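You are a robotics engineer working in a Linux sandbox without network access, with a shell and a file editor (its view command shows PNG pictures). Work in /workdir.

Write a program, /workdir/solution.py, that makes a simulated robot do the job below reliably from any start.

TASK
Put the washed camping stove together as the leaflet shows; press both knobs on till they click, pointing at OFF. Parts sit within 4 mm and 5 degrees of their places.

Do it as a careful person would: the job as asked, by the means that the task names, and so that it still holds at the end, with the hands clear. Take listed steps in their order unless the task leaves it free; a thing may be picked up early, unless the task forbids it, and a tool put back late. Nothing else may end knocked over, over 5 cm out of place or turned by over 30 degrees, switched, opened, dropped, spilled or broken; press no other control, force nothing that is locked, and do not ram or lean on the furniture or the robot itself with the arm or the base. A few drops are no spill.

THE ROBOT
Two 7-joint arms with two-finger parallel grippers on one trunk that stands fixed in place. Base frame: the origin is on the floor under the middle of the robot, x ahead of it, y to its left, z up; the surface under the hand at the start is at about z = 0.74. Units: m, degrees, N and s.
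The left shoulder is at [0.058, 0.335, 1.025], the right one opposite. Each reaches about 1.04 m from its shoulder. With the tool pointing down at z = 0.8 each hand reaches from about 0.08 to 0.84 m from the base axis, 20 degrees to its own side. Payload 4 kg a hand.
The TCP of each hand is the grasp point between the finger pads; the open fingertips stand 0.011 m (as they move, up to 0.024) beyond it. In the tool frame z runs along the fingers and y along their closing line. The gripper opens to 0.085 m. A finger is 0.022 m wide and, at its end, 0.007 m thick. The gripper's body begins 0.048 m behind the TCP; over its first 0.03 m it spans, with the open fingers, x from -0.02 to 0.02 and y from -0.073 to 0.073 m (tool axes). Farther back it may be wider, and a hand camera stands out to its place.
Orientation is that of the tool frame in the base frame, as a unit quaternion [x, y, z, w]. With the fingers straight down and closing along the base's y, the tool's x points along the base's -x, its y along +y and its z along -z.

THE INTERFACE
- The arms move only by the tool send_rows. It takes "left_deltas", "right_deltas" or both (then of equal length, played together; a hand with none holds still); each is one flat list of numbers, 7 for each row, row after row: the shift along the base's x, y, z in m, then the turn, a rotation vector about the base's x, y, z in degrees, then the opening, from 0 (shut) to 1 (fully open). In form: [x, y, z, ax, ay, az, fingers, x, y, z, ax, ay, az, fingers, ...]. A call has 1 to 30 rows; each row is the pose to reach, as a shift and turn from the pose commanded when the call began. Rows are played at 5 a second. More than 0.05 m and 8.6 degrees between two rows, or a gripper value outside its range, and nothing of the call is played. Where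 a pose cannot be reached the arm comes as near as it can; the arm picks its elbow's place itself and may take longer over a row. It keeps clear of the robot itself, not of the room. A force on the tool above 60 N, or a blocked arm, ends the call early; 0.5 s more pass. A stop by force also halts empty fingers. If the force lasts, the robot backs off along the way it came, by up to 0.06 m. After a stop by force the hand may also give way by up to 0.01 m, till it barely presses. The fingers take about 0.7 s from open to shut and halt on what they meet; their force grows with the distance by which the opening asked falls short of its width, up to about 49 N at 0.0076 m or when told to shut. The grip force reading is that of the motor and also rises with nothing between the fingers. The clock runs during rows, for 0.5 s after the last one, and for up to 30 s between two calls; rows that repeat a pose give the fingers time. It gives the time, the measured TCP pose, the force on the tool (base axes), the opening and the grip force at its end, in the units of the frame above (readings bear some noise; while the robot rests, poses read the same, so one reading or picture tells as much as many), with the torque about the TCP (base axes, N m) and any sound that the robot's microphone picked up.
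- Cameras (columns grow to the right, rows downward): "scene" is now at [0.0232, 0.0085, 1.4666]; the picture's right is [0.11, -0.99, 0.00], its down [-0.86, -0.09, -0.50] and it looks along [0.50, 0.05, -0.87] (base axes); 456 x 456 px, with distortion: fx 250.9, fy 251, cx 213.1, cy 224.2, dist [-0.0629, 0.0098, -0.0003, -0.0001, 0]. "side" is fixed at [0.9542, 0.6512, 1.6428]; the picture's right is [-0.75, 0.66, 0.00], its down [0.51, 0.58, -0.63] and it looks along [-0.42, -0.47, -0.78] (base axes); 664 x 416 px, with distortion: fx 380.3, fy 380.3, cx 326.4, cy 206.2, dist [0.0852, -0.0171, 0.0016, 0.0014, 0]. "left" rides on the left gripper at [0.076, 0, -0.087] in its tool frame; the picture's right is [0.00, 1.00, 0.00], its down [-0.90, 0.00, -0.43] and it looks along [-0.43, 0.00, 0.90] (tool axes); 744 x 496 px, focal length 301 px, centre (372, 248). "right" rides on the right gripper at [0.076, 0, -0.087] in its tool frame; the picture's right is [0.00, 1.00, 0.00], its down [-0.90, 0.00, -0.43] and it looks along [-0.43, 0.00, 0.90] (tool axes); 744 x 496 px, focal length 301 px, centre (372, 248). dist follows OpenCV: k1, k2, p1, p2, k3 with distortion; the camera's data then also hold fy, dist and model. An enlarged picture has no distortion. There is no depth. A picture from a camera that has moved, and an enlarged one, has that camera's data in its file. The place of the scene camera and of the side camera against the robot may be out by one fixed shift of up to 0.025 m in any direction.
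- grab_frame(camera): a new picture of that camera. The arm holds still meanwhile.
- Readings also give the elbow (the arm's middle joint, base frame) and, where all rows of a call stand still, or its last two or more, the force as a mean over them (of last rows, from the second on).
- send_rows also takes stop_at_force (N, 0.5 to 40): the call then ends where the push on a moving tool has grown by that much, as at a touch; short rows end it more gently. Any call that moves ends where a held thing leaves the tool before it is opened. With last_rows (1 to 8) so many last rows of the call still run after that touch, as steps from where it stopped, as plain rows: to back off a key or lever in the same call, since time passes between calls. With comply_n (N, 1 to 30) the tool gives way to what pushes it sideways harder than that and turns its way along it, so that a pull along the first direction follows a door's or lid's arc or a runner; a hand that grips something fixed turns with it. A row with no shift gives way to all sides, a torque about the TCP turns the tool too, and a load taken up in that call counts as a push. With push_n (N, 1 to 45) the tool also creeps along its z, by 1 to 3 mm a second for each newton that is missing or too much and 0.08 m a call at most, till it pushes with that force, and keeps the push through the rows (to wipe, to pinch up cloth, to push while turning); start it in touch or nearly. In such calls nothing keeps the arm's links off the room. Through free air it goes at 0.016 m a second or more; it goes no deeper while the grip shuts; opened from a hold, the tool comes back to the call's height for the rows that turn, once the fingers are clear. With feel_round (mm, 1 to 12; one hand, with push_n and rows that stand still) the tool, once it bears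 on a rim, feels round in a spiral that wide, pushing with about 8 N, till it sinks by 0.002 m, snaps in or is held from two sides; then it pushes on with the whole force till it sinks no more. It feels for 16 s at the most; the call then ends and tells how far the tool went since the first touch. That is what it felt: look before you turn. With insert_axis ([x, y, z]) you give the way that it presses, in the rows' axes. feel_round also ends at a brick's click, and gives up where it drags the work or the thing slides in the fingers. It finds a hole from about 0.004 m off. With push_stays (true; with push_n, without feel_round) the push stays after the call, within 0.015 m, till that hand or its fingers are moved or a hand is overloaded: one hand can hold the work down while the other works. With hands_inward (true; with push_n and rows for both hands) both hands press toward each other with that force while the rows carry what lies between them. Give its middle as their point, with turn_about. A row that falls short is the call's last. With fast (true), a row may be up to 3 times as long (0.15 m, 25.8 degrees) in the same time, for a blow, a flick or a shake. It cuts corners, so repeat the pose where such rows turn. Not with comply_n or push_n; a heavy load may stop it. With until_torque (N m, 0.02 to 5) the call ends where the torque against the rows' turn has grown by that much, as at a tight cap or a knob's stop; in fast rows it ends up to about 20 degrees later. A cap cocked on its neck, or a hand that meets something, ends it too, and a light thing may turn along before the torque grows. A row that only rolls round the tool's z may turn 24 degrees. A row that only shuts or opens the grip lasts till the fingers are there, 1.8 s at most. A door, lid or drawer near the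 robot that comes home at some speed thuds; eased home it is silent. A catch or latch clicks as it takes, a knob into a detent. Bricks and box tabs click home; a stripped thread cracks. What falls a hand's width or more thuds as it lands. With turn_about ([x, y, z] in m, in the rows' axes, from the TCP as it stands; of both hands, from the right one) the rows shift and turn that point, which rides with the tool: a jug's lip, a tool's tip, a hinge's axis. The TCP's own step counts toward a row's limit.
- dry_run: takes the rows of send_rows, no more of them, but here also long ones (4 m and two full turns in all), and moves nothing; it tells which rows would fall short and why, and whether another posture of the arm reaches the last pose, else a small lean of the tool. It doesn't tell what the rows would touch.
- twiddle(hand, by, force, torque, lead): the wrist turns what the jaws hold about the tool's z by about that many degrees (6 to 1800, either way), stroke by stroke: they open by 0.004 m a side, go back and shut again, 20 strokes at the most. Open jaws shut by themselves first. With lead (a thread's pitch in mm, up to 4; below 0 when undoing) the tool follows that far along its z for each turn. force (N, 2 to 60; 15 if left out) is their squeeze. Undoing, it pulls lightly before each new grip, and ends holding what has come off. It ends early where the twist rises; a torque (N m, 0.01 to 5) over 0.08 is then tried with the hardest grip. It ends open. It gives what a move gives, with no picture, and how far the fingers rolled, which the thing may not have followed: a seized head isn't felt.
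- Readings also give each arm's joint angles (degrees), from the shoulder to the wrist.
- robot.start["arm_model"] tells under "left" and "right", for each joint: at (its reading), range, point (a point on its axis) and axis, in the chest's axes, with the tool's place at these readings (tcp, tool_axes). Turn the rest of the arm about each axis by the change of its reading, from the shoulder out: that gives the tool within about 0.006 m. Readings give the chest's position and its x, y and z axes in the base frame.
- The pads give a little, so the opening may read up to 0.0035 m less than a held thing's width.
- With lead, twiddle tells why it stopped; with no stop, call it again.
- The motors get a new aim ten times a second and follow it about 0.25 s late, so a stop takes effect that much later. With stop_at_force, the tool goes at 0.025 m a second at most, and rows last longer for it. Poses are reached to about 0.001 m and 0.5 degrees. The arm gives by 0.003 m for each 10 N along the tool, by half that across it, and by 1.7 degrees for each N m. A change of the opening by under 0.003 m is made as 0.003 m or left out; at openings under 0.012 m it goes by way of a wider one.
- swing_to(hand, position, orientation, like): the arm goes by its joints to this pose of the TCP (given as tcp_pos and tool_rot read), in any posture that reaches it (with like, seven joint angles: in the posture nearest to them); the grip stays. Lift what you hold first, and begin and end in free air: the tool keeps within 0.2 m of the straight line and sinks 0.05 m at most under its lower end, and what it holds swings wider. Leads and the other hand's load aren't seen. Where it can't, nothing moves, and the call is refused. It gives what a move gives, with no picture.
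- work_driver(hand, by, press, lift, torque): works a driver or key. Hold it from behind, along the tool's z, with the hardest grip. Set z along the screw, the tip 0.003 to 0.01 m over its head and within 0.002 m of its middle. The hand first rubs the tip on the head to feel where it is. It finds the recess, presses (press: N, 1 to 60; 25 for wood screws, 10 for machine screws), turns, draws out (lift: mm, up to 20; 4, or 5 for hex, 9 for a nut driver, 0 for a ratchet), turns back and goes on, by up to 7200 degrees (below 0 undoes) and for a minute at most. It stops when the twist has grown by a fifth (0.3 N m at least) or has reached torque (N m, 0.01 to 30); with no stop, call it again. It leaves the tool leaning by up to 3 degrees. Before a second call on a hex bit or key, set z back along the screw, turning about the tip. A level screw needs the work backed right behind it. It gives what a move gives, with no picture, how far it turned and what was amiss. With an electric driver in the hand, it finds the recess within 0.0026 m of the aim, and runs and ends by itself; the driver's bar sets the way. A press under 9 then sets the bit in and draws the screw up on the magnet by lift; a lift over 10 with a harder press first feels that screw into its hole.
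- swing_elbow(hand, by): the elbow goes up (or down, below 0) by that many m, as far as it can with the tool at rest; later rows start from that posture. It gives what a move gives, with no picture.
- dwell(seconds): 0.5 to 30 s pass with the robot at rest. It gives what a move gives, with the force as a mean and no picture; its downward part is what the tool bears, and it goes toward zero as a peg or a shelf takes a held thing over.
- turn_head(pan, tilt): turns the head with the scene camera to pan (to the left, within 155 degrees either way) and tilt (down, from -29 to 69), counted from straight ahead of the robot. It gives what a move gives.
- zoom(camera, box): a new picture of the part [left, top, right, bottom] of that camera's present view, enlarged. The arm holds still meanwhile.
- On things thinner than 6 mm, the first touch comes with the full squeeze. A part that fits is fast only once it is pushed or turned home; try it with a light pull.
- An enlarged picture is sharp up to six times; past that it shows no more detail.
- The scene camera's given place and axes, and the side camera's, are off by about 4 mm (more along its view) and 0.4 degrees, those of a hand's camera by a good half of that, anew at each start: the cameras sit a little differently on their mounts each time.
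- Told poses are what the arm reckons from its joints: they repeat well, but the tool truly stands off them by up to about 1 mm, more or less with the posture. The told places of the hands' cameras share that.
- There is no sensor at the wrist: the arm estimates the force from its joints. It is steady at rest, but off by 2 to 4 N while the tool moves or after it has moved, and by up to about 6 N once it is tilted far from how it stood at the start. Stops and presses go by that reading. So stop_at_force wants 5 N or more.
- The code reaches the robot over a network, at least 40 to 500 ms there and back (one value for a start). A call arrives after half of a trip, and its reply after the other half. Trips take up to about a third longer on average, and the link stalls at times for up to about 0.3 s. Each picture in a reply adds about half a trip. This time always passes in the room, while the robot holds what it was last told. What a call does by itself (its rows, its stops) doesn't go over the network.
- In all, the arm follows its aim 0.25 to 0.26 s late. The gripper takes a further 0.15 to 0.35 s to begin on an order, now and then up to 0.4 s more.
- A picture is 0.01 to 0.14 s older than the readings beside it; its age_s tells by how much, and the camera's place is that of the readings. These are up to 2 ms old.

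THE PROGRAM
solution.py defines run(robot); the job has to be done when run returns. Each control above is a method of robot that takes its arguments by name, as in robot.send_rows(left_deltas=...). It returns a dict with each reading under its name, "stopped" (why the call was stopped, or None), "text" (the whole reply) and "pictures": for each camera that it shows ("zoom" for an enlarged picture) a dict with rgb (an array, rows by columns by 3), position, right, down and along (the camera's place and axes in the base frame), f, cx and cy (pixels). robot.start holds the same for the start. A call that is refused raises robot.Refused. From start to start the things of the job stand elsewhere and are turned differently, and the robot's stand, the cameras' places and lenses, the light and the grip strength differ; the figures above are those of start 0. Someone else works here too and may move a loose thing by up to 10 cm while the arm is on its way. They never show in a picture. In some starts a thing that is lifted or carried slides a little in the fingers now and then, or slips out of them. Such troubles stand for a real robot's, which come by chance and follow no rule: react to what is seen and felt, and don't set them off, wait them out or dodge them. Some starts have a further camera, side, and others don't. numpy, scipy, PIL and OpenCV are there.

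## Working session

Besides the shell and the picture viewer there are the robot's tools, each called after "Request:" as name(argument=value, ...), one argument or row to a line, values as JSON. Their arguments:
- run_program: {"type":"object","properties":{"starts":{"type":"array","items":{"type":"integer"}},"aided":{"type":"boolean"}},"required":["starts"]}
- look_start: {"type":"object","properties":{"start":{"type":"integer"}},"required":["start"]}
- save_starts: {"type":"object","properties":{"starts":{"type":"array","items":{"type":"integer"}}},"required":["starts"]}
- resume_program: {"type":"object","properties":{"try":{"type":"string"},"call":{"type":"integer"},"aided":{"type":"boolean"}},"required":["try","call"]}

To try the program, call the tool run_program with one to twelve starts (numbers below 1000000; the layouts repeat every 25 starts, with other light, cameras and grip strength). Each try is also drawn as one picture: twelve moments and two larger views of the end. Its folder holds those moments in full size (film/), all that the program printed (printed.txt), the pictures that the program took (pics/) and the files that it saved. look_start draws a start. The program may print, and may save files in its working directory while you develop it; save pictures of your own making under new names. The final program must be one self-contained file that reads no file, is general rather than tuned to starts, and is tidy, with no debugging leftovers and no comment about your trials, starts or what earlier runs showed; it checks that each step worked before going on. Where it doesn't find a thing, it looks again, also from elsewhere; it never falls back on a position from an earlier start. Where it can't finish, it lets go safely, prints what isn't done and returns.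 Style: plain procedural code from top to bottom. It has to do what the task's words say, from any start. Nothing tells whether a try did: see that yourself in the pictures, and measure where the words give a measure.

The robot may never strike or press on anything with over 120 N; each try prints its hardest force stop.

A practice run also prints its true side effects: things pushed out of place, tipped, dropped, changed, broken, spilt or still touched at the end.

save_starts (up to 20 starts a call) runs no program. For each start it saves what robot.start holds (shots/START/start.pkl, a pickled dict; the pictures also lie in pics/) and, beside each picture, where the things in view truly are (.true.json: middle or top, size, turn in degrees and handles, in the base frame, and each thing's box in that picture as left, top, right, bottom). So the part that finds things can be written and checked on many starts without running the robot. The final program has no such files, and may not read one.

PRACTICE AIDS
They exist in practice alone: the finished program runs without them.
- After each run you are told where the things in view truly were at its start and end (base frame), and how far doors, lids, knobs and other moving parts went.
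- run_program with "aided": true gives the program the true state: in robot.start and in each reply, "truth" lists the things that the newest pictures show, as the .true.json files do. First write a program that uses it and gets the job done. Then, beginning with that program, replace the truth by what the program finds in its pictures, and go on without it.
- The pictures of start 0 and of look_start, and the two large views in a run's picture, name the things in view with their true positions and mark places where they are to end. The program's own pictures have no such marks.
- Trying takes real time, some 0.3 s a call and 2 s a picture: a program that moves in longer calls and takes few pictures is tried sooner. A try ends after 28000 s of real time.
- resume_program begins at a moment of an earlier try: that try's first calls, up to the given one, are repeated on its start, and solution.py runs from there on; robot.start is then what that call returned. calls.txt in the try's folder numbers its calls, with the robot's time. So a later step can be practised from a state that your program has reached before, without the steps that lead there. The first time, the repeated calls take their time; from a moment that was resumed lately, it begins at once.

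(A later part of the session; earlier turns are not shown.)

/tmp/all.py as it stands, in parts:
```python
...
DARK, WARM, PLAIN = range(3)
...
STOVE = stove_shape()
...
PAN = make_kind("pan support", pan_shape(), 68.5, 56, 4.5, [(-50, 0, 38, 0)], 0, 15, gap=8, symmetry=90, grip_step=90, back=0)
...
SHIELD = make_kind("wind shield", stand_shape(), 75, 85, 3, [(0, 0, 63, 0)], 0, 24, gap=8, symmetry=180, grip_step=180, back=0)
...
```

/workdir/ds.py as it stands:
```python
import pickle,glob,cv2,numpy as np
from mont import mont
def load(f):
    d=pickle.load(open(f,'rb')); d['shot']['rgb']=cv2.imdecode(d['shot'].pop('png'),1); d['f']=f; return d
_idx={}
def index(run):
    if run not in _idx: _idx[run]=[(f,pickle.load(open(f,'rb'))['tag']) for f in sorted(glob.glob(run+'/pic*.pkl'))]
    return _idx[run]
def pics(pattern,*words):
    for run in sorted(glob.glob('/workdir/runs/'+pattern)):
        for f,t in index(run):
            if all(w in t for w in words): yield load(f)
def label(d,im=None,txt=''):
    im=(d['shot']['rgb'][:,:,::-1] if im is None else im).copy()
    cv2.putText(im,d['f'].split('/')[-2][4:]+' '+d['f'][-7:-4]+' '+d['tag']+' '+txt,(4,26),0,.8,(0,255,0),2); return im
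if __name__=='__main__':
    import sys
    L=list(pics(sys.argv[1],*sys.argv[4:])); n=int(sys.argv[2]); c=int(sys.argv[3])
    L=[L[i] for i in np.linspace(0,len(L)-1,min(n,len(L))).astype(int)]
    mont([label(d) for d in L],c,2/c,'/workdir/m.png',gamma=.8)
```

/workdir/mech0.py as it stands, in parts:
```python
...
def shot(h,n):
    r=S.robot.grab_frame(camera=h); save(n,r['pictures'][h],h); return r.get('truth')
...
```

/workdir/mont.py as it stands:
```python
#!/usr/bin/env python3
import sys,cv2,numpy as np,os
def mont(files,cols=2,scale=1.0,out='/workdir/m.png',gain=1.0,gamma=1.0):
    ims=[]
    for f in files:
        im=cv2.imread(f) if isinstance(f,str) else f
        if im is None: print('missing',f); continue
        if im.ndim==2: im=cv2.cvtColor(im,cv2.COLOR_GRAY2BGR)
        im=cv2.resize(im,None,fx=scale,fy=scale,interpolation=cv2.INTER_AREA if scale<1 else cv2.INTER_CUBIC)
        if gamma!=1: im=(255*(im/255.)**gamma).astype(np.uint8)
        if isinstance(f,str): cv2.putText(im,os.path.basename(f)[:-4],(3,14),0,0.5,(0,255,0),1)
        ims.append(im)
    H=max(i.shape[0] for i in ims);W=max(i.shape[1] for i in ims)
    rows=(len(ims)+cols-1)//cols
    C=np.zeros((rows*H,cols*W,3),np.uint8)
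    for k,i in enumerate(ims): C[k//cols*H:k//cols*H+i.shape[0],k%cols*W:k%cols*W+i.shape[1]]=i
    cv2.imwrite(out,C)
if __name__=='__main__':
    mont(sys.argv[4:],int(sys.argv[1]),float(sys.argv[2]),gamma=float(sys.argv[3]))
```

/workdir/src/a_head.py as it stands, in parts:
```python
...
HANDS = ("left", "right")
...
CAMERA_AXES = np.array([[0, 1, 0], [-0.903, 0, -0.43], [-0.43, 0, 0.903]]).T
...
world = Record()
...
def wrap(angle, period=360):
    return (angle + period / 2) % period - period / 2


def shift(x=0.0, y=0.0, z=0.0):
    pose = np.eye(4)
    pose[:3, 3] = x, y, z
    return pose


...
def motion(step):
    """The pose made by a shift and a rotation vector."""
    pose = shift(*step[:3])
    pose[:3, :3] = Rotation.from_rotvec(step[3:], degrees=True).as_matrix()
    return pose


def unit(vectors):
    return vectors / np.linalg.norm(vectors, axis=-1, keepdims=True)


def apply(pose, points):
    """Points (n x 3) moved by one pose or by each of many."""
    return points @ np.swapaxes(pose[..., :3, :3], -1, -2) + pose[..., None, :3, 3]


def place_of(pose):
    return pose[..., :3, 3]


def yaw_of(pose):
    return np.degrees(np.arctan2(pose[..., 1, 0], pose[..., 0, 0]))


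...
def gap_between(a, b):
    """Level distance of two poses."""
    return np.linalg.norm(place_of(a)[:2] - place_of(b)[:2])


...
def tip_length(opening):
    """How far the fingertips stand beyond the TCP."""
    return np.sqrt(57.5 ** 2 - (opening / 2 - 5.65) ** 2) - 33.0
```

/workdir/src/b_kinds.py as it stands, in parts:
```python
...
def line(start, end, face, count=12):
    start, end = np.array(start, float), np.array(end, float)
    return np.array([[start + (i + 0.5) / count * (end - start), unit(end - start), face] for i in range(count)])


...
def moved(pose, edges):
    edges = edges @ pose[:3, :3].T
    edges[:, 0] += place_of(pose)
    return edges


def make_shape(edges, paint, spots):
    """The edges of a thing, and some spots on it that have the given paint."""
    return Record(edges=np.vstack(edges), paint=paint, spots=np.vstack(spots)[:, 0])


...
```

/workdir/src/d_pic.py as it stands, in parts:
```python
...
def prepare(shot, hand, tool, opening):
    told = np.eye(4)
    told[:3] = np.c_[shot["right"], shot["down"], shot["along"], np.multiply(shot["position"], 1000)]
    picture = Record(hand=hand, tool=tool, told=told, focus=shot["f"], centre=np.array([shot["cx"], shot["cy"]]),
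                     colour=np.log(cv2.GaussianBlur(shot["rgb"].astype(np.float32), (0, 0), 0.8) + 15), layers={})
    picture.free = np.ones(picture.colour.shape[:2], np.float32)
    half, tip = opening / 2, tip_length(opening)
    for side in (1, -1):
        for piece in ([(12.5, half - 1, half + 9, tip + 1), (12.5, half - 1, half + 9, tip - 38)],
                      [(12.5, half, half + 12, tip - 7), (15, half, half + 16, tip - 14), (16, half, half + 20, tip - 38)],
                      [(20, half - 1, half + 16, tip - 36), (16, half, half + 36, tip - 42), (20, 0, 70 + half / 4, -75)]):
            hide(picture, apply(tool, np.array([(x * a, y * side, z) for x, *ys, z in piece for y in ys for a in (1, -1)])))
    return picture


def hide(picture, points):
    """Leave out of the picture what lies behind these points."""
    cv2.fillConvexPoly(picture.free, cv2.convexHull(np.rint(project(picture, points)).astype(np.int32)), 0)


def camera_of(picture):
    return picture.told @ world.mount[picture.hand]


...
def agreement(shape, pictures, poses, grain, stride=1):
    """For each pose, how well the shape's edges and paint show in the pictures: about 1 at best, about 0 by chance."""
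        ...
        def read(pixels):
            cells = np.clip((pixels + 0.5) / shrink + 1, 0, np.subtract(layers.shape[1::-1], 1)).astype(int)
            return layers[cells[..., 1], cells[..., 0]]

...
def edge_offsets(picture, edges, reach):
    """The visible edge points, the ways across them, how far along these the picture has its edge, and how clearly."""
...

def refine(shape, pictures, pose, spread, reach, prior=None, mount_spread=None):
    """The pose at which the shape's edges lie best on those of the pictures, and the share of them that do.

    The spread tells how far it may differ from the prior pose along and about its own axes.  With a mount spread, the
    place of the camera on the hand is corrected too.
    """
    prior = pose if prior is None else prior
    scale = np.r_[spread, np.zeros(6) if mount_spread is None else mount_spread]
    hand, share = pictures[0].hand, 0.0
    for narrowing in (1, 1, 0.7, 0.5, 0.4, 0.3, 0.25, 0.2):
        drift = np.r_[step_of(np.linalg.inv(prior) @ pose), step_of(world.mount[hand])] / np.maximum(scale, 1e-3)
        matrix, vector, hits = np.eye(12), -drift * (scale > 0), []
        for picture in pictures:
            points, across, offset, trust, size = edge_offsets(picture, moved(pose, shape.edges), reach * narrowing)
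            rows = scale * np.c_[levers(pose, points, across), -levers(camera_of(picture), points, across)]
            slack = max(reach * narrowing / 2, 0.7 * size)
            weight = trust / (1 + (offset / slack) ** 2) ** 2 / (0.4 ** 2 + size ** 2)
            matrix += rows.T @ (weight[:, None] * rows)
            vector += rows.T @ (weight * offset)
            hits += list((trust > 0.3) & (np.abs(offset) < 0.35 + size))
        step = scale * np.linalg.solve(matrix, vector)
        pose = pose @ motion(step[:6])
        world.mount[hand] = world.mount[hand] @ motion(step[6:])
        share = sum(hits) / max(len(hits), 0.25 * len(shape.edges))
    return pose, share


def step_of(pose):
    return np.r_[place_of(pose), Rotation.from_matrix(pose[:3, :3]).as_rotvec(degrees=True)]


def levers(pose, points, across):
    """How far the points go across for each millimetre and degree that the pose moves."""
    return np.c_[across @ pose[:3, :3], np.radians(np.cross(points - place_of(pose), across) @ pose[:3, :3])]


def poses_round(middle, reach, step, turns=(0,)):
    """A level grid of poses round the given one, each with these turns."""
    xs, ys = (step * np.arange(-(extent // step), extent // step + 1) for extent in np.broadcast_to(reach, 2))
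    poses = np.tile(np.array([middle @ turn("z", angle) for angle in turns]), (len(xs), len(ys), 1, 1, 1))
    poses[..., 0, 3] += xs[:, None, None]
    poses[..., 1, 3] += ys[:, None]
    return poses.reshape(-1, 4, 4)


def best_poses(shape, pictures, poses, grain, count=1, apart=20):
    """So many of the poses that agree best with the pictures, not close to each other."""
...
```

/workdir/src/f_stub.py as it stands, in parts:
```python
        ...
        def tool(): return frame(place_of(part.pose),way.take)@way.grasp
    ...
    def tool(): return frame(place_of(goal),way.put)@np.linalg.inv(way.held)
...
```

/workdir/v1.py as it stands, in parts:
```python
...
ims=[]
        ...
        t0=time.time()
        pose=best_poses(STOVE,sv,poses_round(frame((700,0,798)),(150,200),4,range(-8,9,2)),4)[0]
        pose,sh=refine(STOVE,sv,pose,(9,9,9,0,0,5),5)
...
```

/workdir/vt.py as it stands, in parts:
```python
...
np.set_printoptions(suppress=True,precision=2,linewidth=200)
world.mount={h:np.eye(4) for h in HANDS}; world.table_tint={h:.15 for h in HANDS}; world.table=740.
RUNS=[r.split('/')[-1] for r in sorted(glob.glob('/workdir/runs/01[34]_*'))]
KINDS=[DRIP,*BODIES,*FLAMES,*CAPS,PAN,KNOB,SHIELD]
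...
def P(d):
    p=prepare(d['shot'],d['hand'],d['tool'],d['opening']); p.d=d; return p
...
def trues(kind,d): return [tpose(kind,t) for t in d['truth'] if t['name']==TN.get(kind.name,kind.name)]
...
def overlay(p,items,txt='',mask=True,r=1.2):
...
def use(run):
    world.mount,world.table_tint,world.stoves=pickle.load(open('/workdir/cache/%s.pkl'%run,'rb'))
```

View /workdir/m.png

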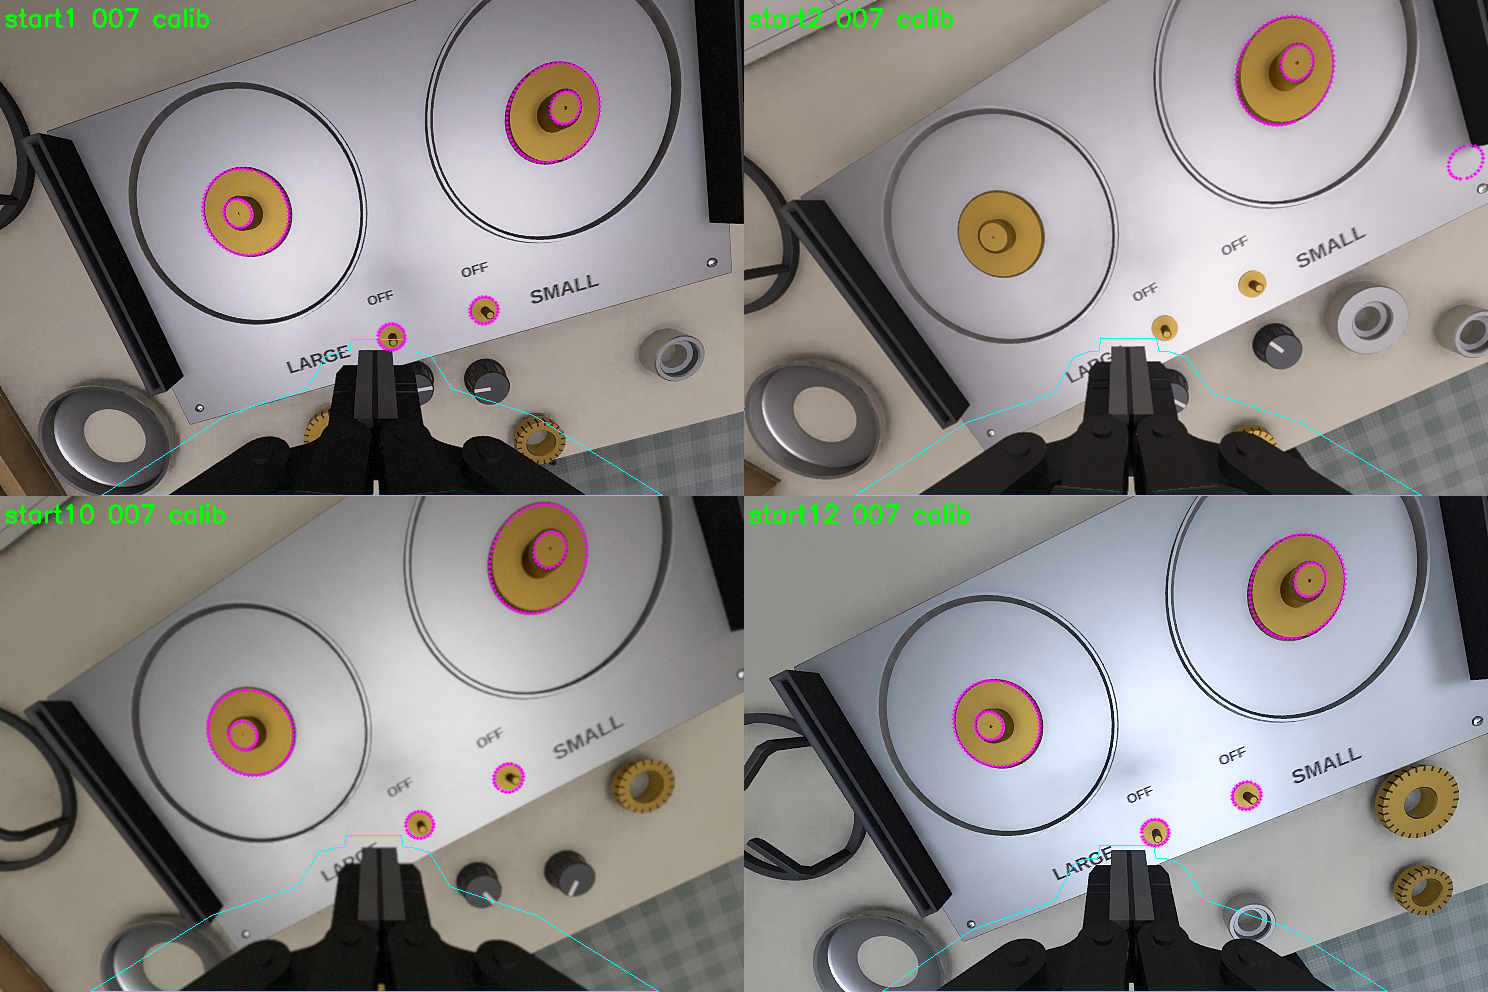

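```bash
cd /workdir; python3 - <<'E'
s=open('src/d_pic.py').read()
a=s.index("        for piece in ([(12.5"); b=s.index("            hide(picture, apply(tool")
s=s[:a]+'''        for piece in ([(11.5, half - 0.5, half + 7.5, tip + 0.5), (11.5, half - 0.5, half + 7.5, tip - 38)],
                      [(8.5, half, half + 11, tip - 7), (8.5, half, half + 16, tip - 14), (13, half, half + 18, tip - 38)],
                      [(20, half - 1, half + 14, tip - 44), (15, half, half + 32, tip - 46), (20, 0, 66 + half / 4, -82)]):
'''+s[b:]
open('src/d_pic.py','w').write(s)
s=open('v1.py').read()
s=s.replace("pose=best_poses(STOVE,sv,","pose=best_poses(STOVE,[P(d) for d in ds.pics(run,'survey')],")
open('v1.py','w').write(s)
E
python3 v1.py | grep start2; cat > v2.py <<'E'
from vt import *
import collections
want=sys.argv[1]; ims=[]; E=collections.defaultdict(list)
for run in RUNS:
    use(run)
    for kind in KINDS:
        if want not in kind.name: continue
        for d in ds.pics(run,'low '+kind.name):
            p=P(d); T=trues(kind,d)
            if not T: continue
            T=min(T,key=lambda t:gap_between(t,d['tool']))
            if gap_between(T,d['tool'])>kind.radius+5: continue
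            T[2,3]=744 if kind is SHIELD else 740
            g=best_poses(kind.shape,[p],poses_round(T,12,1.5),1.5)[0]
            sp=(5,5,.4,0,0,5 if kind in (PAN,SHIELD) else 0)
            pose,sh=refine(kind.shape,[p],g,sp,2)
            sc=agreement(kind.shape,[p],pose[None],1.5)[0]
            e=np.r_[place_of(pose)-place_of(T),wrap(yaw_of(pose)-yaw_of(T))]
            E[kind.name].append(np.r_[e,sh,sc])
            if np.abs(e[:2]).max()>2: print(run,d['f'][-7:-4],kind.name,e,sh,sc)
            ims.append((sc,overlay(p,[(kind.shape,pose)],'%.2f %.2f'%(sh,sc))))
for k,v in E.items(): v=np.array(v); print(k,len(v),'mean',v.mean(0),'sd',v.std(0),'min',v.min(0)[4:])
ims.sort(key=lambda x:x[0]); mont([i for _,i in ims[:5]+ims[-1:]],2,1)
E
python3 v2.py ''
```

```text
013_start2 left tint 0.15 first [ 2.25 -2.28 -0.84  0.33] stove [-0.51  1.25 -0.01  0.31] mount [-2.38  1.36 -1.47 -0.04 -0.19 -0.05] 0.88 2.3s
013_start2 right tint 0.18 first [ 1.07 -1.39 -1.75 -0.24] stove [ 0.56 -0.63 -0.   -0.2 ] mount [-2.13  0.3  -0.68 -0.17  0.09  0.03] 0.89 2.3s
013_start1 019 drip ring [ 2.89 -6.    0.02  0.  ] 0.7313432835820896 0.6993258886981726
014_start12 025 large burner body [ 2.36 -1.2  -0.85  0.  ] 0.9855072463768116 0.8734218325384956
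014_start12 085 wind shield [ 2.09 -1.25 -0.06  0.2 ] 0.8 0.7691296700501358
014_start5 013 drip ring [ 0.31 -2.52 -0.66  0.  ] 0.9936708860759493 0.938861479890216
014_start8 013 drip ring [-4.83  1.58 -0.08  0.  ] 0.5592105263157895 0.6998672816017449
drip ring 26 mean [-0.69 -0.41 -0.48  0.    0.93  0.84] sd [1.28 1.42 0.31 0.   0.13 0.09] min [0.52 0.64]
large burner body 13 mean [-0.25 -0.1  -0.51  0.    0.98  0.75] sd [1.13 0.71 0.18 0.   0.02 0.12] min [0.95 0.53]
small burner body 11 mean [-0.05  0.11 -0.58  0.    0.99  0.8 ] sd [0.48 0.41 0.12 0.   0.01 0.08] min [0.95 0.64]
large flame ring 12 mean [-0.24 -0.09 -0.43  0.    0.98  0.82] sd [0.95 0.9  0.12 0.   0.02 0.04] min [0.93 0.78]
small flame ring 12 mean [-0.24  0.06 -0.37  0.    0.98  0.82] sd [0.3  0.5  0.08 0.   0.01 0.02] min [0.95 0.77]
large burner cap 12 mean [-0.51 -0.45 -0.42  0.    0.99  0.96] sd [1.01 0.71 0.19 0.   0.01 0.01] min [0.95 0.94]
small burner cap 11 mean [-0.32  0.1  -0.38  0.    1.    0.97] sd [0.47 0.61 0.19 0.   0.   0.  ] min [0.98 0.96]
pan support 23 mean [-0.22 -0.23 -0.11 -0.06  0.8   0.84] sd [0.68 0.86 0.29 0.3  0.1  0.02] min [0.63 0.82]
knob 22 mean [-0.05 -0.09 -0.08  0.    0.97  0.85] sd [0.87 0.76 0.07 0.   0.02 0.04] min [0.91 0.75]
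wind shield 23 mean [-0.35 -0.05 -0.08 -0.06  0.84  0.79] sd [0.8  0.77 0.06 0.24 0.08 0.03] min [0.77 0.73]
```

View /workdir/m.png

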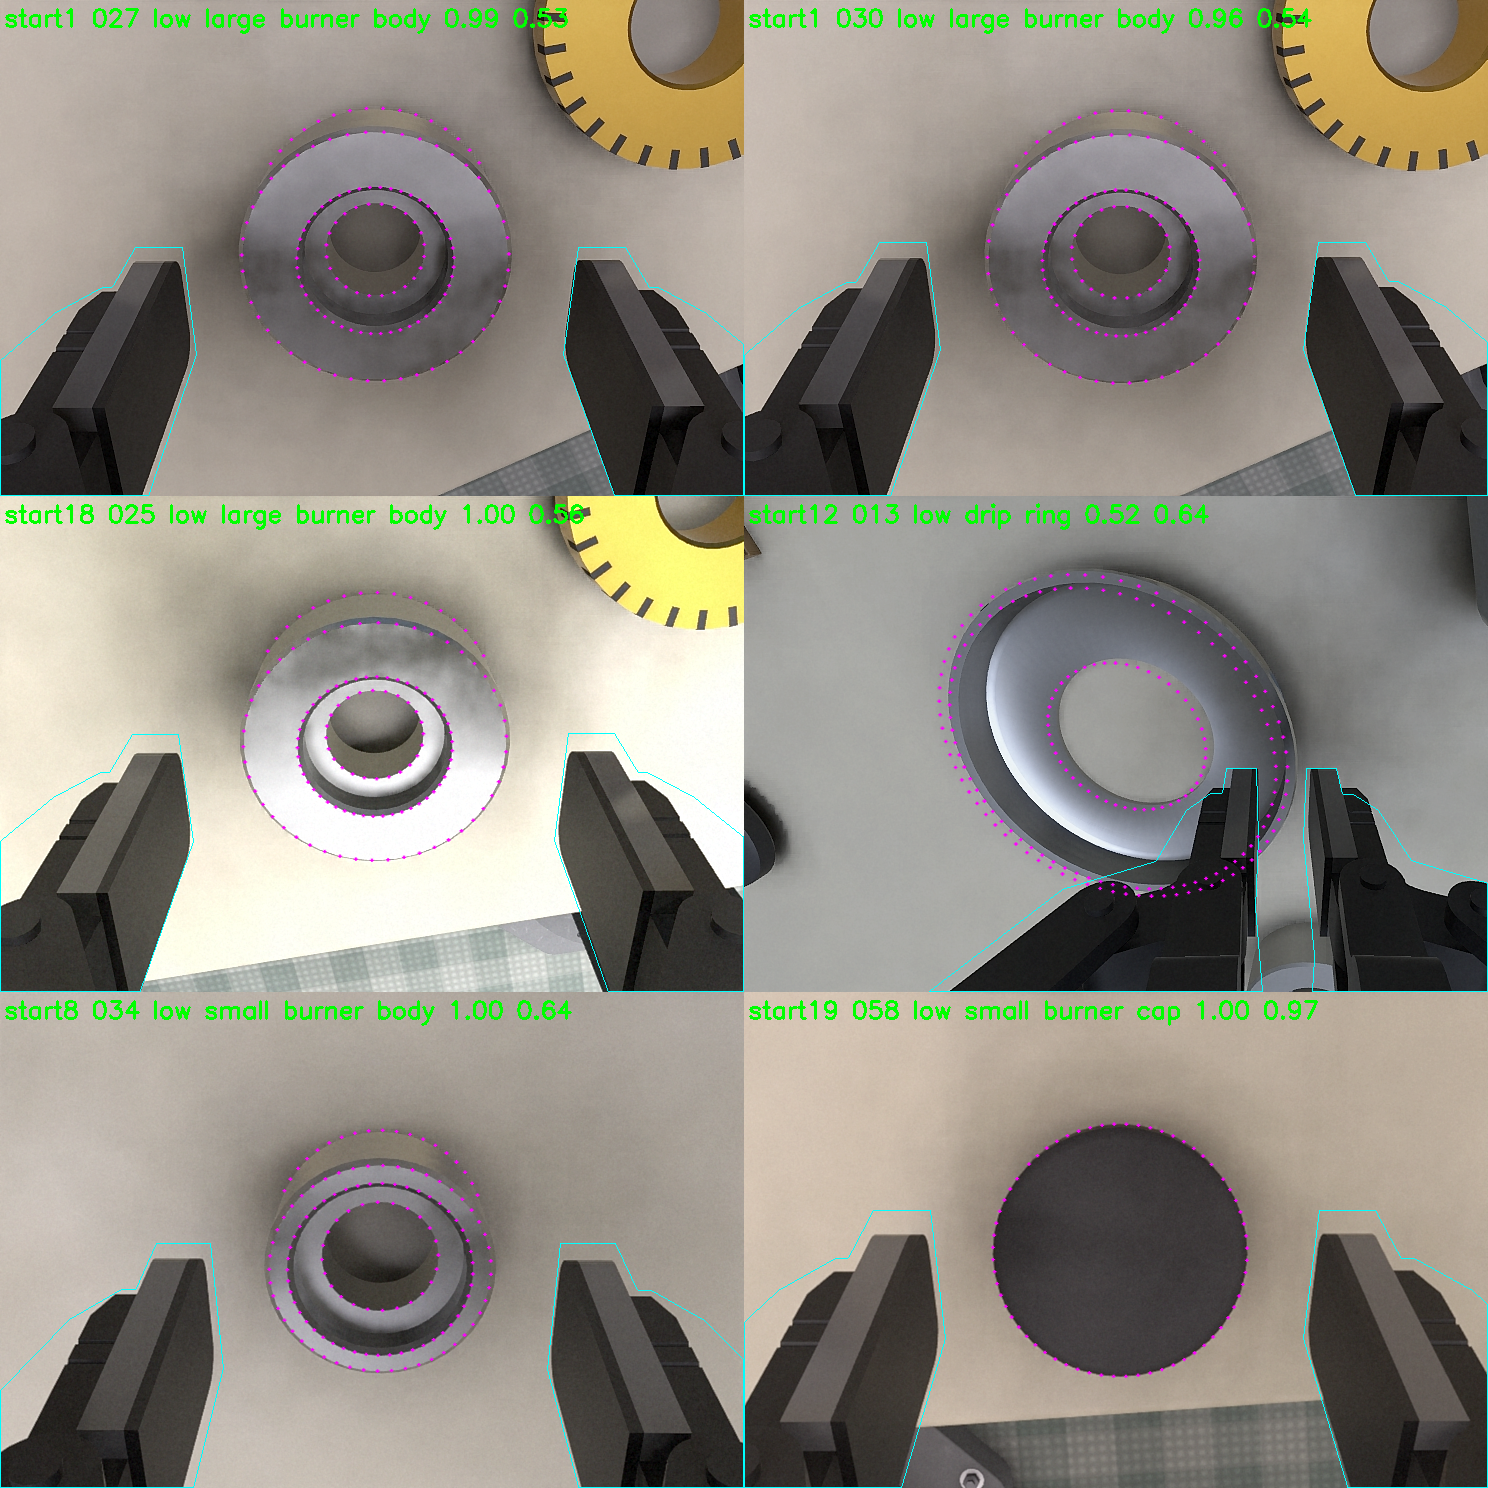

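```bash
cd /workdir; cat > /tmp/a.py <<'E'
import sys; sys.path.insert(0,'/workdir')
from ds import *
L=[]
for r,w in (('014_start3','low large burner cap'),('014_start10','low small burner body'),('014_start18','low knob')):
    d=next(pics(r,w)); im=d['shot']['rgb'][:,:,::-1]; L.append(cv2.resize(im[200:,:250],None,fx=2,fy=2,interpolation=cv2.INTER_CUBIC))
for s in (3,8,21):
    im=cv2.imread(sorted(glob.glob('/workdir/shots/%d/pics/*left.png'%s))[0]); L.append(cv2.resize(im[270:418,180:305],None,fx=4,fy=4,interpolation=cv2.INTER_CUBIC))
mont(L,3,1,gamma=.6)
E
python3 /tmp/a.py; ls shots/3 shots/3/pics; python3 - <<'E'
import pickle,numpy as np
from scipy.spatial.transform import Rotation as R
np.set_printoptions(suppress=True,precision=2)
for s in range(8):
    d=pickle.load(open('/workdir/shots/%d/start.pkl'%s,'rb'))
    for h in ('left','right'):
        p=d['pictures'][h]; Q=R.from_quat(d[h+'_tool_rot']).as_matrix()
        print(s,h,d[h+'_grip_width'],p['f'],Q.T@(p['position']-np.array(d[h+'_tcp_pos']))*1e3,(Q.T@p['along']*1000))
E
```

```text
shots/3:
pics
start.pkl

shots/3/pics:
000_left.json
000_left.png
000_left.true.json
000_right.json
000_right.png
000_right.true.json
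000_scene.json
000_scene.png
000_scene.true.json
000_side.json
000_side.png
000_side.true.json
0 left 0.0853 300.9 [ 75.7    0.78 -86.7 ] [-429.61    1.33  903.  ]
0 right 0.0853 300.9 [ 75.93  -0.3  -86.65] [-429.69    2.2   902.96]
1 left 0.0853 300.9 [ 76.    0.7 -86.6] [-431.6   -0.5  902.1]
1 right 0.0853 300.9 [ 76.    -0.15 -86.3 ] [-431.6     0.26  902.  ]
2 left 0.0851 300.9 [ 76.47   1.13 -85.95] [-430.21    0.49  902.74]
2 right 0.0851 300.9 [ 75.9  -0.1 -86.1] [-428.9    0.   903.4]
3 left 0.0851 300.9 [ 76.8   0.3 -86.4] [-430.1   -1.   902.8]
3 right 0.0851 300.9 [ 75.73  -0.39 -86.35] [-430.69   -1.39  902.57]
4 left 0.0851 300.9 [ 75.65   1.01 -86.51] [-429.79    0.65  902.93]
4 right 0.0851 300.9 [ 75.7   0.  -86.3] [-431.3    0.   902.1]
5 left 0.0852 300.9 [ 75.   -1.4 -86.4] [-429.9   -0.3  902.8]
5 right 0.0852 300.9 [ 75.6   0.  -86.2] [-429.8   -0.5  902.9]
6 left 0.0852 300.9 [ 76.63  -0.13 -86.45] [-430.1    -0.33  902.87]
6 right 0.0852 300.9 [ 75.8    0.05 -86.2 ] [-431.6    -0.34  902.1 ]
7 left 0.0852 300.9 [ 76.4   0.9 -86.1] [-430.3   -1.5  902.7]
7 right 0.0852 300.9 [ 75.63  -0.03 -86.25] [-429.29   -2.11  903.26]
```

View /workdir/m.png

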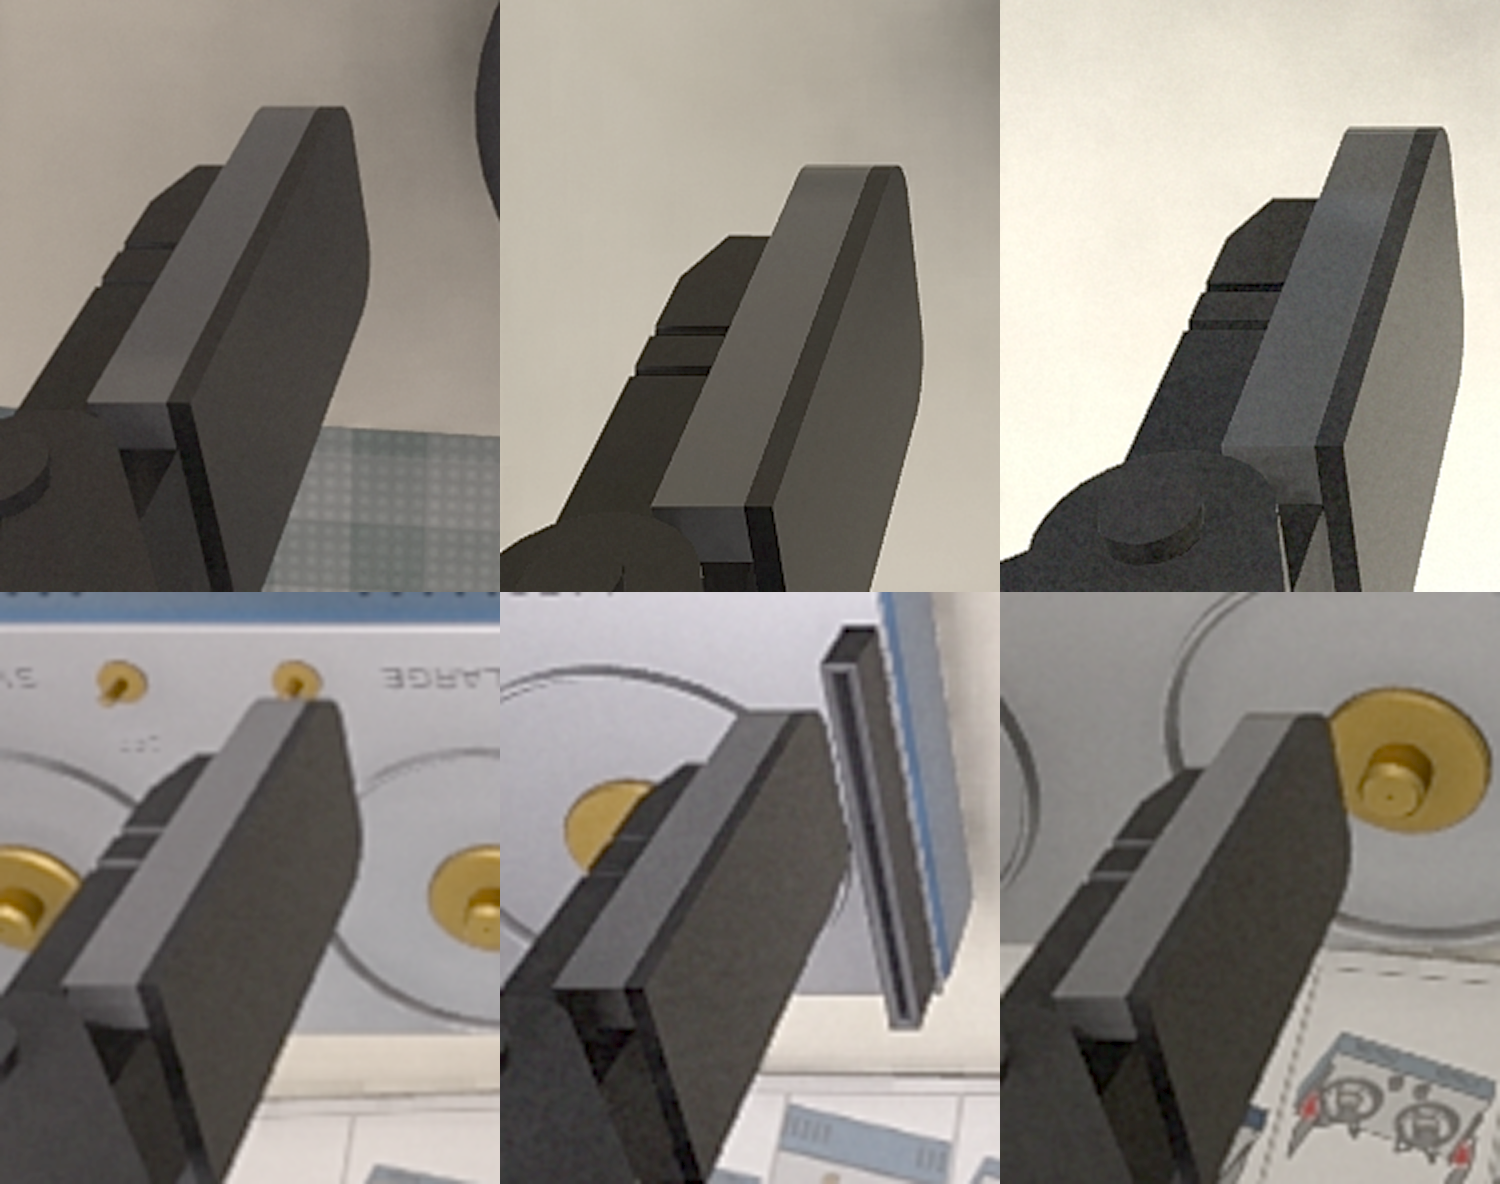

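```bash
cd /workdir; cat > /tmp/a.py <<'E'
import sys; sys.path.insert(0,'/workdir')
from vt import *
N=np.eye(4); N[:3,:3]=CAMERA_AXES; N[:3,3]=(76,0,-87)
for run in RUNS:
    R={h:[] for h in HANDS};B={h:[] for h in HANDS}
    for f,t in ds.index('/workdir/runs/'+run):
        d=pickle.load(open(f,'rb')); s=d['shot']; told=np.eye(4); told[:3]=np.c_[s['right'],s['down'],s['along'],s['position']*1e3]
        m=np.linalg.inv(d['tool'])@told
        R[d['hand']].append(np.r_[place_of(m),Rotation.from_matrix(m[:3,:3]@CAMERA_AXES.T).as_rotvec(degrees=True)])
        B[d['hand']].append(place_of(told)-place_of(d['tool']@shift(75.7,0,-86.4)))
    for h in HANDS: 
        if len(R[h])>8: print(run,h[0],np.mean(R[h],0),np.std(R[h],0),'base',np.mean(B[h],0),np.std(B[h],0))
E
python3 /tmp/a.py
```

```text
013_start1 l [ 75.15  -0.58 -86.61   0.01   0.03   0.03] [0.42 0.3  0.26 0.06 0.06 0.06] base [-0.47  0.8   0.07] [0.24 0.22 0.21]
013_start1 r [ 75.49   0.16 -86.5   -0.01   0.03   0.05] [0.24 0.2  0.2  0.06 0.05 0.05] base [-0.23 -0.2   0.01] [0.22 0.19 0.2 ]
013_start2 l [ 74.78  -0.76 -86.4    0.02  -0.08   0.01] [0.38 0.52 0.26 0.06 0.05 0.04] base [-0.9   0.98 -0.05] [0.19 0.22 0.23]
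013_start2 r [ 75.57   0.13 -86.28   0.03  -0.05  -0.  ] [0.23 0.26 0.26 0.07 0.05 0.06] base [-0.09 -0.19 -0.13] [0.23 0.25 0.26]
014_start10 l [ 75.08   0.68 -86.57  -0.04  -0.05  -0.03] [0.63 0.45 0.24 0.07 0.06 0.06] base [-0.94 -0.69  0.02] [0.23 0.27 0.19]
014_start10 r [ 75.71   0.07 -86.41  -0.01  -0.06  -0.03] [0.28 0.29 0.3  0.06 0.05 0.05] base [ 0.1  -0.1  -0.01] [0.26 0.29 0.29]
014_start12 l [ 76.29   0.31 -86.52  -0.02   0.06   0.07] [0.26 0.44 0.23 0.06 0.05 0.04] base [ 0.57 -0.54  0.13] [0.18 0.23 0.23]
014_start12 r [ 75.64   0.02 -86.49  -0.07   0.04   0.1 ] [0.22 0.24 0.25 0.05 0.09 0.05] base [-0.06 -0.01  0.09] [0.21 0.27 0.24]
014_start14 l [ 76.2    0.59 -86.31   0.03   0.06   0.03] [0.48 0.42 0.29 0.06 0.05 0.05] base [ 0.46 -0.79  0.05] [0.23 0.32 0.31]
014_start14 r [ 75.66  -0.03 -86.42   0.03   0.06   0.01] [0.25 0.25 0.34 0.08 0.06 0.09] base [-0.04  0.05  0.01] [0.27 0.25 0.31]
014_start17 l [ 75.81  -0.69 -86.64   0.04   0.06  -0.01] [0.46 0.32 0.25 0.06 0.07 0.06] base [0.22 0.81 0.23] [0.23 0.23 0.26]
014_start17 r [ 75.49   0.08 -86.66   0.     0.05  -0.01] [0.26 0.26 0.3  0.08 0.07 0.04] base [-0.23 -0.11  0.22] [0.3  0.23 0.3 ]
014_start18 l [ 75.17  -0.66 -86.63  -0.03  -0.1   -0.05] [0.33 0.32 0.33 0.05 0.06 0.05] base [-0.38  0.83  0.19] [0.29 0.23 0.3 ]
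014_start18 r [ 75.5    0.22 -86.65   0.03  -0.08  -0.05] [0.26 0.3  0.3  0.07 0.06 0.11] base [-0.16 -0.26  0.22] [0.28 0.31 0.29]
014_start19 l [ 76.06  -0.9  -86.28   0.07  -0.1   -0.  ] [0.56 0.35 0.23 0.07 0.07 0.09] base [ 0.62  0.96 -0.06] [0.22 0.22 0.22]
014_start19 r [ 75.32   0.04 -86.46   0.08  -0.06   0.03] [0.28 0.24 0.24 0.05 0.07 0.06] base [-0.35 -0.12 -0.06] [0.28 0.23 0.26]
014_start3 l [ 74.66  -0.06 -86.69  -0.04  -0.01  -0.01] [0.26 0.5  0.4  0.07 0.07 0.05] base [-1.13  0.34  0.05] [0.23 0.26 0.37]
014_start3 r [ 75.54   0.17 -86.48  -0.04  -0.01  -0.  ] [0.27 0.3  0.29 0.06 0.06 0.05] base [-0.06 -0.21  0.03] [0.27 0.33 0.28]
014_start5 l [ 76.34   0.73 -86.36  -0.03  -0.02  -0.01] [0.46 0.46 0.22 0.06 0.05 0.04] base [ 0.55 -0.97 -0.01] [0.24 0.25 0.22]
014_start5 r [ 75.75  -0.12 -86.35  -0.03  -0.03   0.01] [0.22 0.26 0.26 0.06 0.05 0.07] base [ 0.07  0.14 -0.05] [0.2  0.27 0.25]
014_start8 l [ 74.79   0.76 -86.47  -0.02  -0.06   0.04] [0.4  0.38 0.35 0.05 0.06 0.05] base [-1.11 -0.59 -0.04] [0.27 0.27 0.31]
014_start8 r [ 75.66   0.1  -86.34  -0.    -0.05   0.03] [0.25 0.27 0.31 0.05 0.05 0.05] base [ 0.03 -0.15 -0.07] [0.25 0.26 0.3 ]
```

```bash
cd /workdir; python3 - <<'E'
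s=open('src/d_pic.py').read()
s=s.replace('''    told = np.eye(4)
    told[:3] = np.c_[shot["right"], shot["down"], shot["along"], np.multiply(shot["position"], 1000)]
    picture = Record(hand=hand, tool=tool, told=told, focus''','''    picture = Record(hand=hand, tool=tool, focus''')
s=s.replace("picture.told @ world.mount","picture.tool @ world.mount")
a=s.index("def refine("); b=s.index("def step_of")
s=s[:a]+'''def refine(shape, pictures, pose, spread, reach, prior=None):
    """The pose at which the shape's edges lie best on those of the pictures, and the share of them that do.

    The spread tells how far it may differ from the prior pose along and about its own axes.
    """
    prior, spread, share = pose if prior is None else prior, np.array(spread, float), 0.0
    for narrowing in (1, 1, 0.7, 0.5, 0.4, 0.3, 0.25, 0.2):
        matrix, vector, hits = np.eye(6), -step_of(np.linalg.inv(prior) @ pose) / np.maximum(spread, 1e-3), []
        for picture in pictures:
            points, across, offset, trust, size = edge_offsets(picture, moved(pose, shape.edges), reach * narrowing)
            rows = spread * np.c_[across @ pose[:3, :3], np.radians(np.cross(points - place_of(pose), across) @ pose[:3, :3])]
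            slack = max(reach * narrowing / 2, 0.7 * size)
            weight = trust / (1 + (offset / slack) ** 2) ** 2 / (0.4 ** 2 + size ** 2)
            matrix += rows.T @ (weight[:, None] * rows)
            vector += rows.T @ (weight * offset)
            hits += list((trust > 0.3) & (np.abs(offset) < 0.35 + size))
        pose = pose @ motion(spread * np.linalg.solve(matrix, vector))
        share = sum(hits) / max(len(hits), 0.25 * len(shape.edges))
    return pose, share


'''+s[b:]
a=s.index("def levers("); b=s.index("def poses_round")
s=s[:a]+s[b:]
open('src/d_pic.py','w').write(s)
s=open('vt.py').read()
s=s.replace("world.mount={h:np.eye(4) for h in HANDS};","NOM=np.eye(4); NOM[:3,:3]=Rotation.from_matrix(CAMERA_AXES).as_matrix(); NOM[:3,3]=(75.6,0,-86.45)\nworld.mount={h:NOM for h in HANDS};")
s+='''
def start_pic(s,h):
    d=pickle.load(open('/workdir/shots/%d/start.pkl'%s,'rb')); tool=shift(*np.multiply(d[h+'_tcp_pos'],1e3)); tool[:3,:3]=Rotation.from_quat(d[h+'_tool_rot']).as_matrix()
    return dict(shot=d['pictures'][h],hand=h,tool=tool,opening=d[h+'_grip_width']*1e3,f='x/shotstart%d/000.pkl'%s,tag=h)
def curve_offsets(p,curves,pose,reach=1.0):
    out=[]
    for c in curves:
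        e=moved(pose,c)
        if not (((place_of(camera_of(p))-e[:,0])*e[:,2]).sum(1)>0).any(): out.append(np.nan); continue
        _,_,o,t,_=edge_offsets(p,e,reach); out.append(np.median(o[t>.3]) if (t>.3).sum()>1 else np.nan)
    return out
'''
open('vt.py','w').write(s)
E
cat > v3.py <<'E'
from vt import *
def curves(opening,q,side):
    half,tip=opening/2+q[0],tip_length(opening)+q[1]
    L=[((-11,half,tip-28),(-11,half,tip-7)),((-6,half,tip),(6,half,tip)),((11-q[2],half+1,tip-q[2]),(11-q[2],half+6,tip-q[2])),
       ((11,half+q[3],tip-34),(11,half+q[3],tip-6)),((11,half+q[4],tip-34),(11,half+q[4],tip-6)),((11,half+2,tip-q[5]),(11,half+6,tip-q[5]))]
    return [line(np.multiply(a,(1,side,1)),np.multiply(b,(1,side,1)),(1,0,0),10) for a,b in L]
def shape(opening,q):
    return make_shape(curves(opening,q,1)+curves(opening,q,-1),DARK,[line((0,s*opening/2,tip_length(opening)-25),(0,s*opening/2,tip_length(opening)-4),(1,0,0),4) for s in (1,-1)])
def cal(d,q):
    world.mount[d['hand']]=NOM
    p=P(d); p.free[:]=1; sh=shape(d['opening'],q)
    G=np.array([d['tool']@shift(*(CAMERA_AXES@(x,y,z))) for x in np.arange(-5,5.1,.7) for y in np.arange(-7,7.1,.7) for z in np.arange(-12,12.1,2)])
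    g=best_poses(sh,[p],G,.7)[0]
    pose,share=refine(sh,[p],g,(5,5,5,.2,.2,.2),1.0)
    return p,sh,pose,share
if __name__=='__main__':
    q=np.array([0,0,1.5,7,1.3,37.5])
    D=[d for r in RUNS for w in ('low large burner cap','low small burner body','low knob','low large flame') for d in list(ds.pics(r,w))[:1]]
    for it in range(3):
        O=[];M=[];ims=[]
        for d in D:
            p,sh,pose,share=cal(d,q)
            O.append(np.subtract(curve_offsets(p,curves(d['opening'],q,1),pose),curve_offsets(p,curves(d['opening'],q,-1),pose))/2)
            m=step_of(np.linalg.inv(NOM)@np.linalg.inv(pose)@d['tool']@NOM); M.append(m)
            if it==2: print(d['f'][-22:],d['hand'][0],'%.0f'%d['opening'],m,'%.2f'%share); ims.append(overlay(p,[(sh,pose)]))
        o=np.nanmedian(O,0); print('q',q,'off',o,np.nanstd(O,0),'mount',np.mean(M,0))
        if it<2:
            def res(x):
                out=[]
                for d,oo in list(zip(D,O))[::3]:
                    eye=NOM[:3,3]
                    for c0,c1,v in zip(curves(d['opening'],q,1),curves(d['opening'],x[:6],1),o):
                        ac=unit(np.cross(c0[5,1],c0[5,0]-eye)); out.append(ac@(c1[5,0]+x[6:]-c0[5,0])-v)
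                return np.r_[out,x[:2]*100,x[6:]*.01]
            q=least_squares(res,np.r_[q,0,0,0]).x[:6]
    mont(ims[:4],2,1)
E
python3 v3.py
```

```text
q [ 0.   0.   1.5  7.   1.3 37.5] off [ 0.04  0.02  0.01  0.49 -0.04 -0.02] [0.03 0.03 0.05 0.04 0.04 0.03] mount [-1.    0.51 -0.48 -0.01  0.    0.  ]
q [-0.    0.    1.45  6.5   1.4  37.46] off [ 0.01  0.01  0.01  0.   -0.01 -0.  ] [0.03 0.02 0.04 0.01 0.03 0.04] mount [-1.01  0.44 -0.61 -0.    0.    0.01]
/013_start1/pic054.pkl l 72 [-0.34  0.57 -3.25 -0.03  0.01  0.12] 1.00
/013_start1/pic036.pkl l 52 [-0.35  0.58 -3.27 -0.04  0.01  0.05] 1.00
/013_start1/pic078.pkl l 44 [-0.34  0.66 -2.89 -0.03  0.    0.07] 0.99
/013_start1/pic042.pkl l 70 [-0.35  0.65 -2.88 -0.02  0.01  0.11] 1.00
/013_start2/pic054.pkl l 72 [-3.37  1.82 -1.99  0.   -0.    0.09] 1.00
/013_start2/pic033.pkl r 52 [-1.76  1.22 -1.6  -0.06  0.   -0.03] 0.99
/013_start2/pic081.pkl r 44 [-1.8   1.3  -1.22 -0.03  0.01 -0.06] 1.00
/013_start2/pic039.pkl l 70 [-3.41  1.82 -2.02  0.01  0.    0.06] 1.00
014_start10/pic049.pkl l 72 [-1.91  1.06  3.08  0.06  0.01 -0.03] 1.00
014_start10/pic031.pkl r 52 [-0.04 -1.56 -1.62 -0.04 -0.05 -0.04] 1.00
014_start10/pic075.pkl l 44 [-1.97  1.08  3.17  0.05  0.03 -0.03] 1.00
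014_start10/pic037.pkl l 70 [-1.9   1.09  3.05  0.07  0.01 -0.06] 1.00
014_start12/pic049.pkl l 72 [-3.47 -0.24 -1.82  0.02  0.03 -0.02] 1.00
014_start12/pic031.pkl r 52 [-1.83  2.51 -2.75 -0.05 -0.04 -0.07] 1.00
014_start12/pic073.pkl l 44 [-3.44 -0.18 -1.43  0.01  0.03 -0.01] 1.00
014_start12/pic037.pkl l 70 [-3.45 -0.3  -1.96 -0.    0.02 -0.02] 1.00
014_start14/pic049.pkl l 72 [ 2.06 -0.56 -0.44  0.05 -0.03 -0.08] 1.00
014_start14/pic031.pkl r 52 [1.06 1.3  0.24 0.02 0.03 0.02] 0.99
014_start14/pic073.pkl r 44 [1.04 1.34 0.33 0.04 0.05 0.03] 1.00
014_start14/pic037.pkl r 70 [1.07 1.35 0.26 0.06 0.04 0.04] 1.00
014_start17/pic057.pkl l 72 [-2.28 -1.87 -1.68 -0.02  0.04  0.07] 1.00
014_start17/pic039.pkl r 52 [-0.75 -1.89 -2.75  0.04 -0.04 -0.03] 1.00
014_start17/pic081.pkl l 44 [-2.3  -1.87 -1.64 -0.04  0.04  0.05] 1.00
014_start17/pic045.pkl l 71 [-2.28 -1.81 -1.59  0.    0.04  0.08] 1.00
014_start18/pic049.pkl l 72 [-0.46  2.59 -4.48 -0.03  0.03  0.14] 1.00
014_start18/pic031.pkl r 52 [-0.48  1.13  2.62 -0.02  0.03  0.03] 1.00
014_start18/pic073.pkl l 44 [-0.46  2.62 -4.3  -0.03  0.02  0.07] 1.00
014_start18/pic037.pkl l 70 [-0.43  2.76 -3.51  0.02  0.03  0.16] 1.00
014_start19/pic052.pkl l 72 [-3.99  2.42  8.33  0.03 -0.06 -0.2 ] 1.00
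014_start19/pic031.pkl r 52 [-0.61 -0.7   8.7  -0.06 -0.02  0.04] 1.00
014_start19/pic076.pkl l 44 [-4.05  2.4   8.53  0.01 -0.03 -0.16] 0.99
014_start19/pic037.pkl l 70 [-3.99  2.37  7.99  0.03 -0.06 -0.21] 1.00
/014_start3/pic049.pkl l 72 [-1.11 -0.17  0.1   0.04 -0.03 -0.02] 1.00
/014_start3/pic031.pkl r 52 [-1.11  0.02 -4.17 -0.05  0.02  0.06] 1.00
/014_start3/pic073.pkl r 44 [-1.1   0.08 -3.92 -0.05  0.02  0.05] 1.00
/014_start3/pic037.pkl r 70 [-1.13  0.2  -3.51  0.    0.03  0.09] 1.00
/014_start5/pic049.pkl l 72 [ 0.92  0.43 -1.    0.05  0.05  0.05] 1.00
/014_start5/pic031.pkl r 52 [-0.08  0.76 -0.14  0.02 -0.02 -0.02] 1.00
/014_start5/pic073.pkl r 44 [-0.08  0.77 -0.08  0.02 -0.02 -0.02] 1.00
/014_start5/pic037.pkl l 70 [ 0.91  0.34 -1.32  0.02  0.06  0.05] 0.98
/014_start8/pic050.pkl l 72 [ 1.94 -2.02 -3.79 -0.02 -0.03 -0.02] 1.00
/014_start8/pic034.pkl r 52 [-0.78 -1.01 -0.41  0.02 -0.08 -0.14] 1.00
/014_start8/pic077.pkl l 44 [ 1.97 -1.98 -3.69 -0.04 -0.03 -0.01] 1.00
/014_start8/pic038.pkl l 70 [ 1.96 -1.99 -3.77 -0.01 -0.03 -0.02] 1.00
q [-0.   -0.    1.44  6.51  1.43 37.46] off [ 0.    0.01  0.01 -0.   -0.   -0.  ] [0.03 0.02 0.04 0.01 0.03 0.04] mount [-1.01  0.43 -0.65  0.    0.    0.01]
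```

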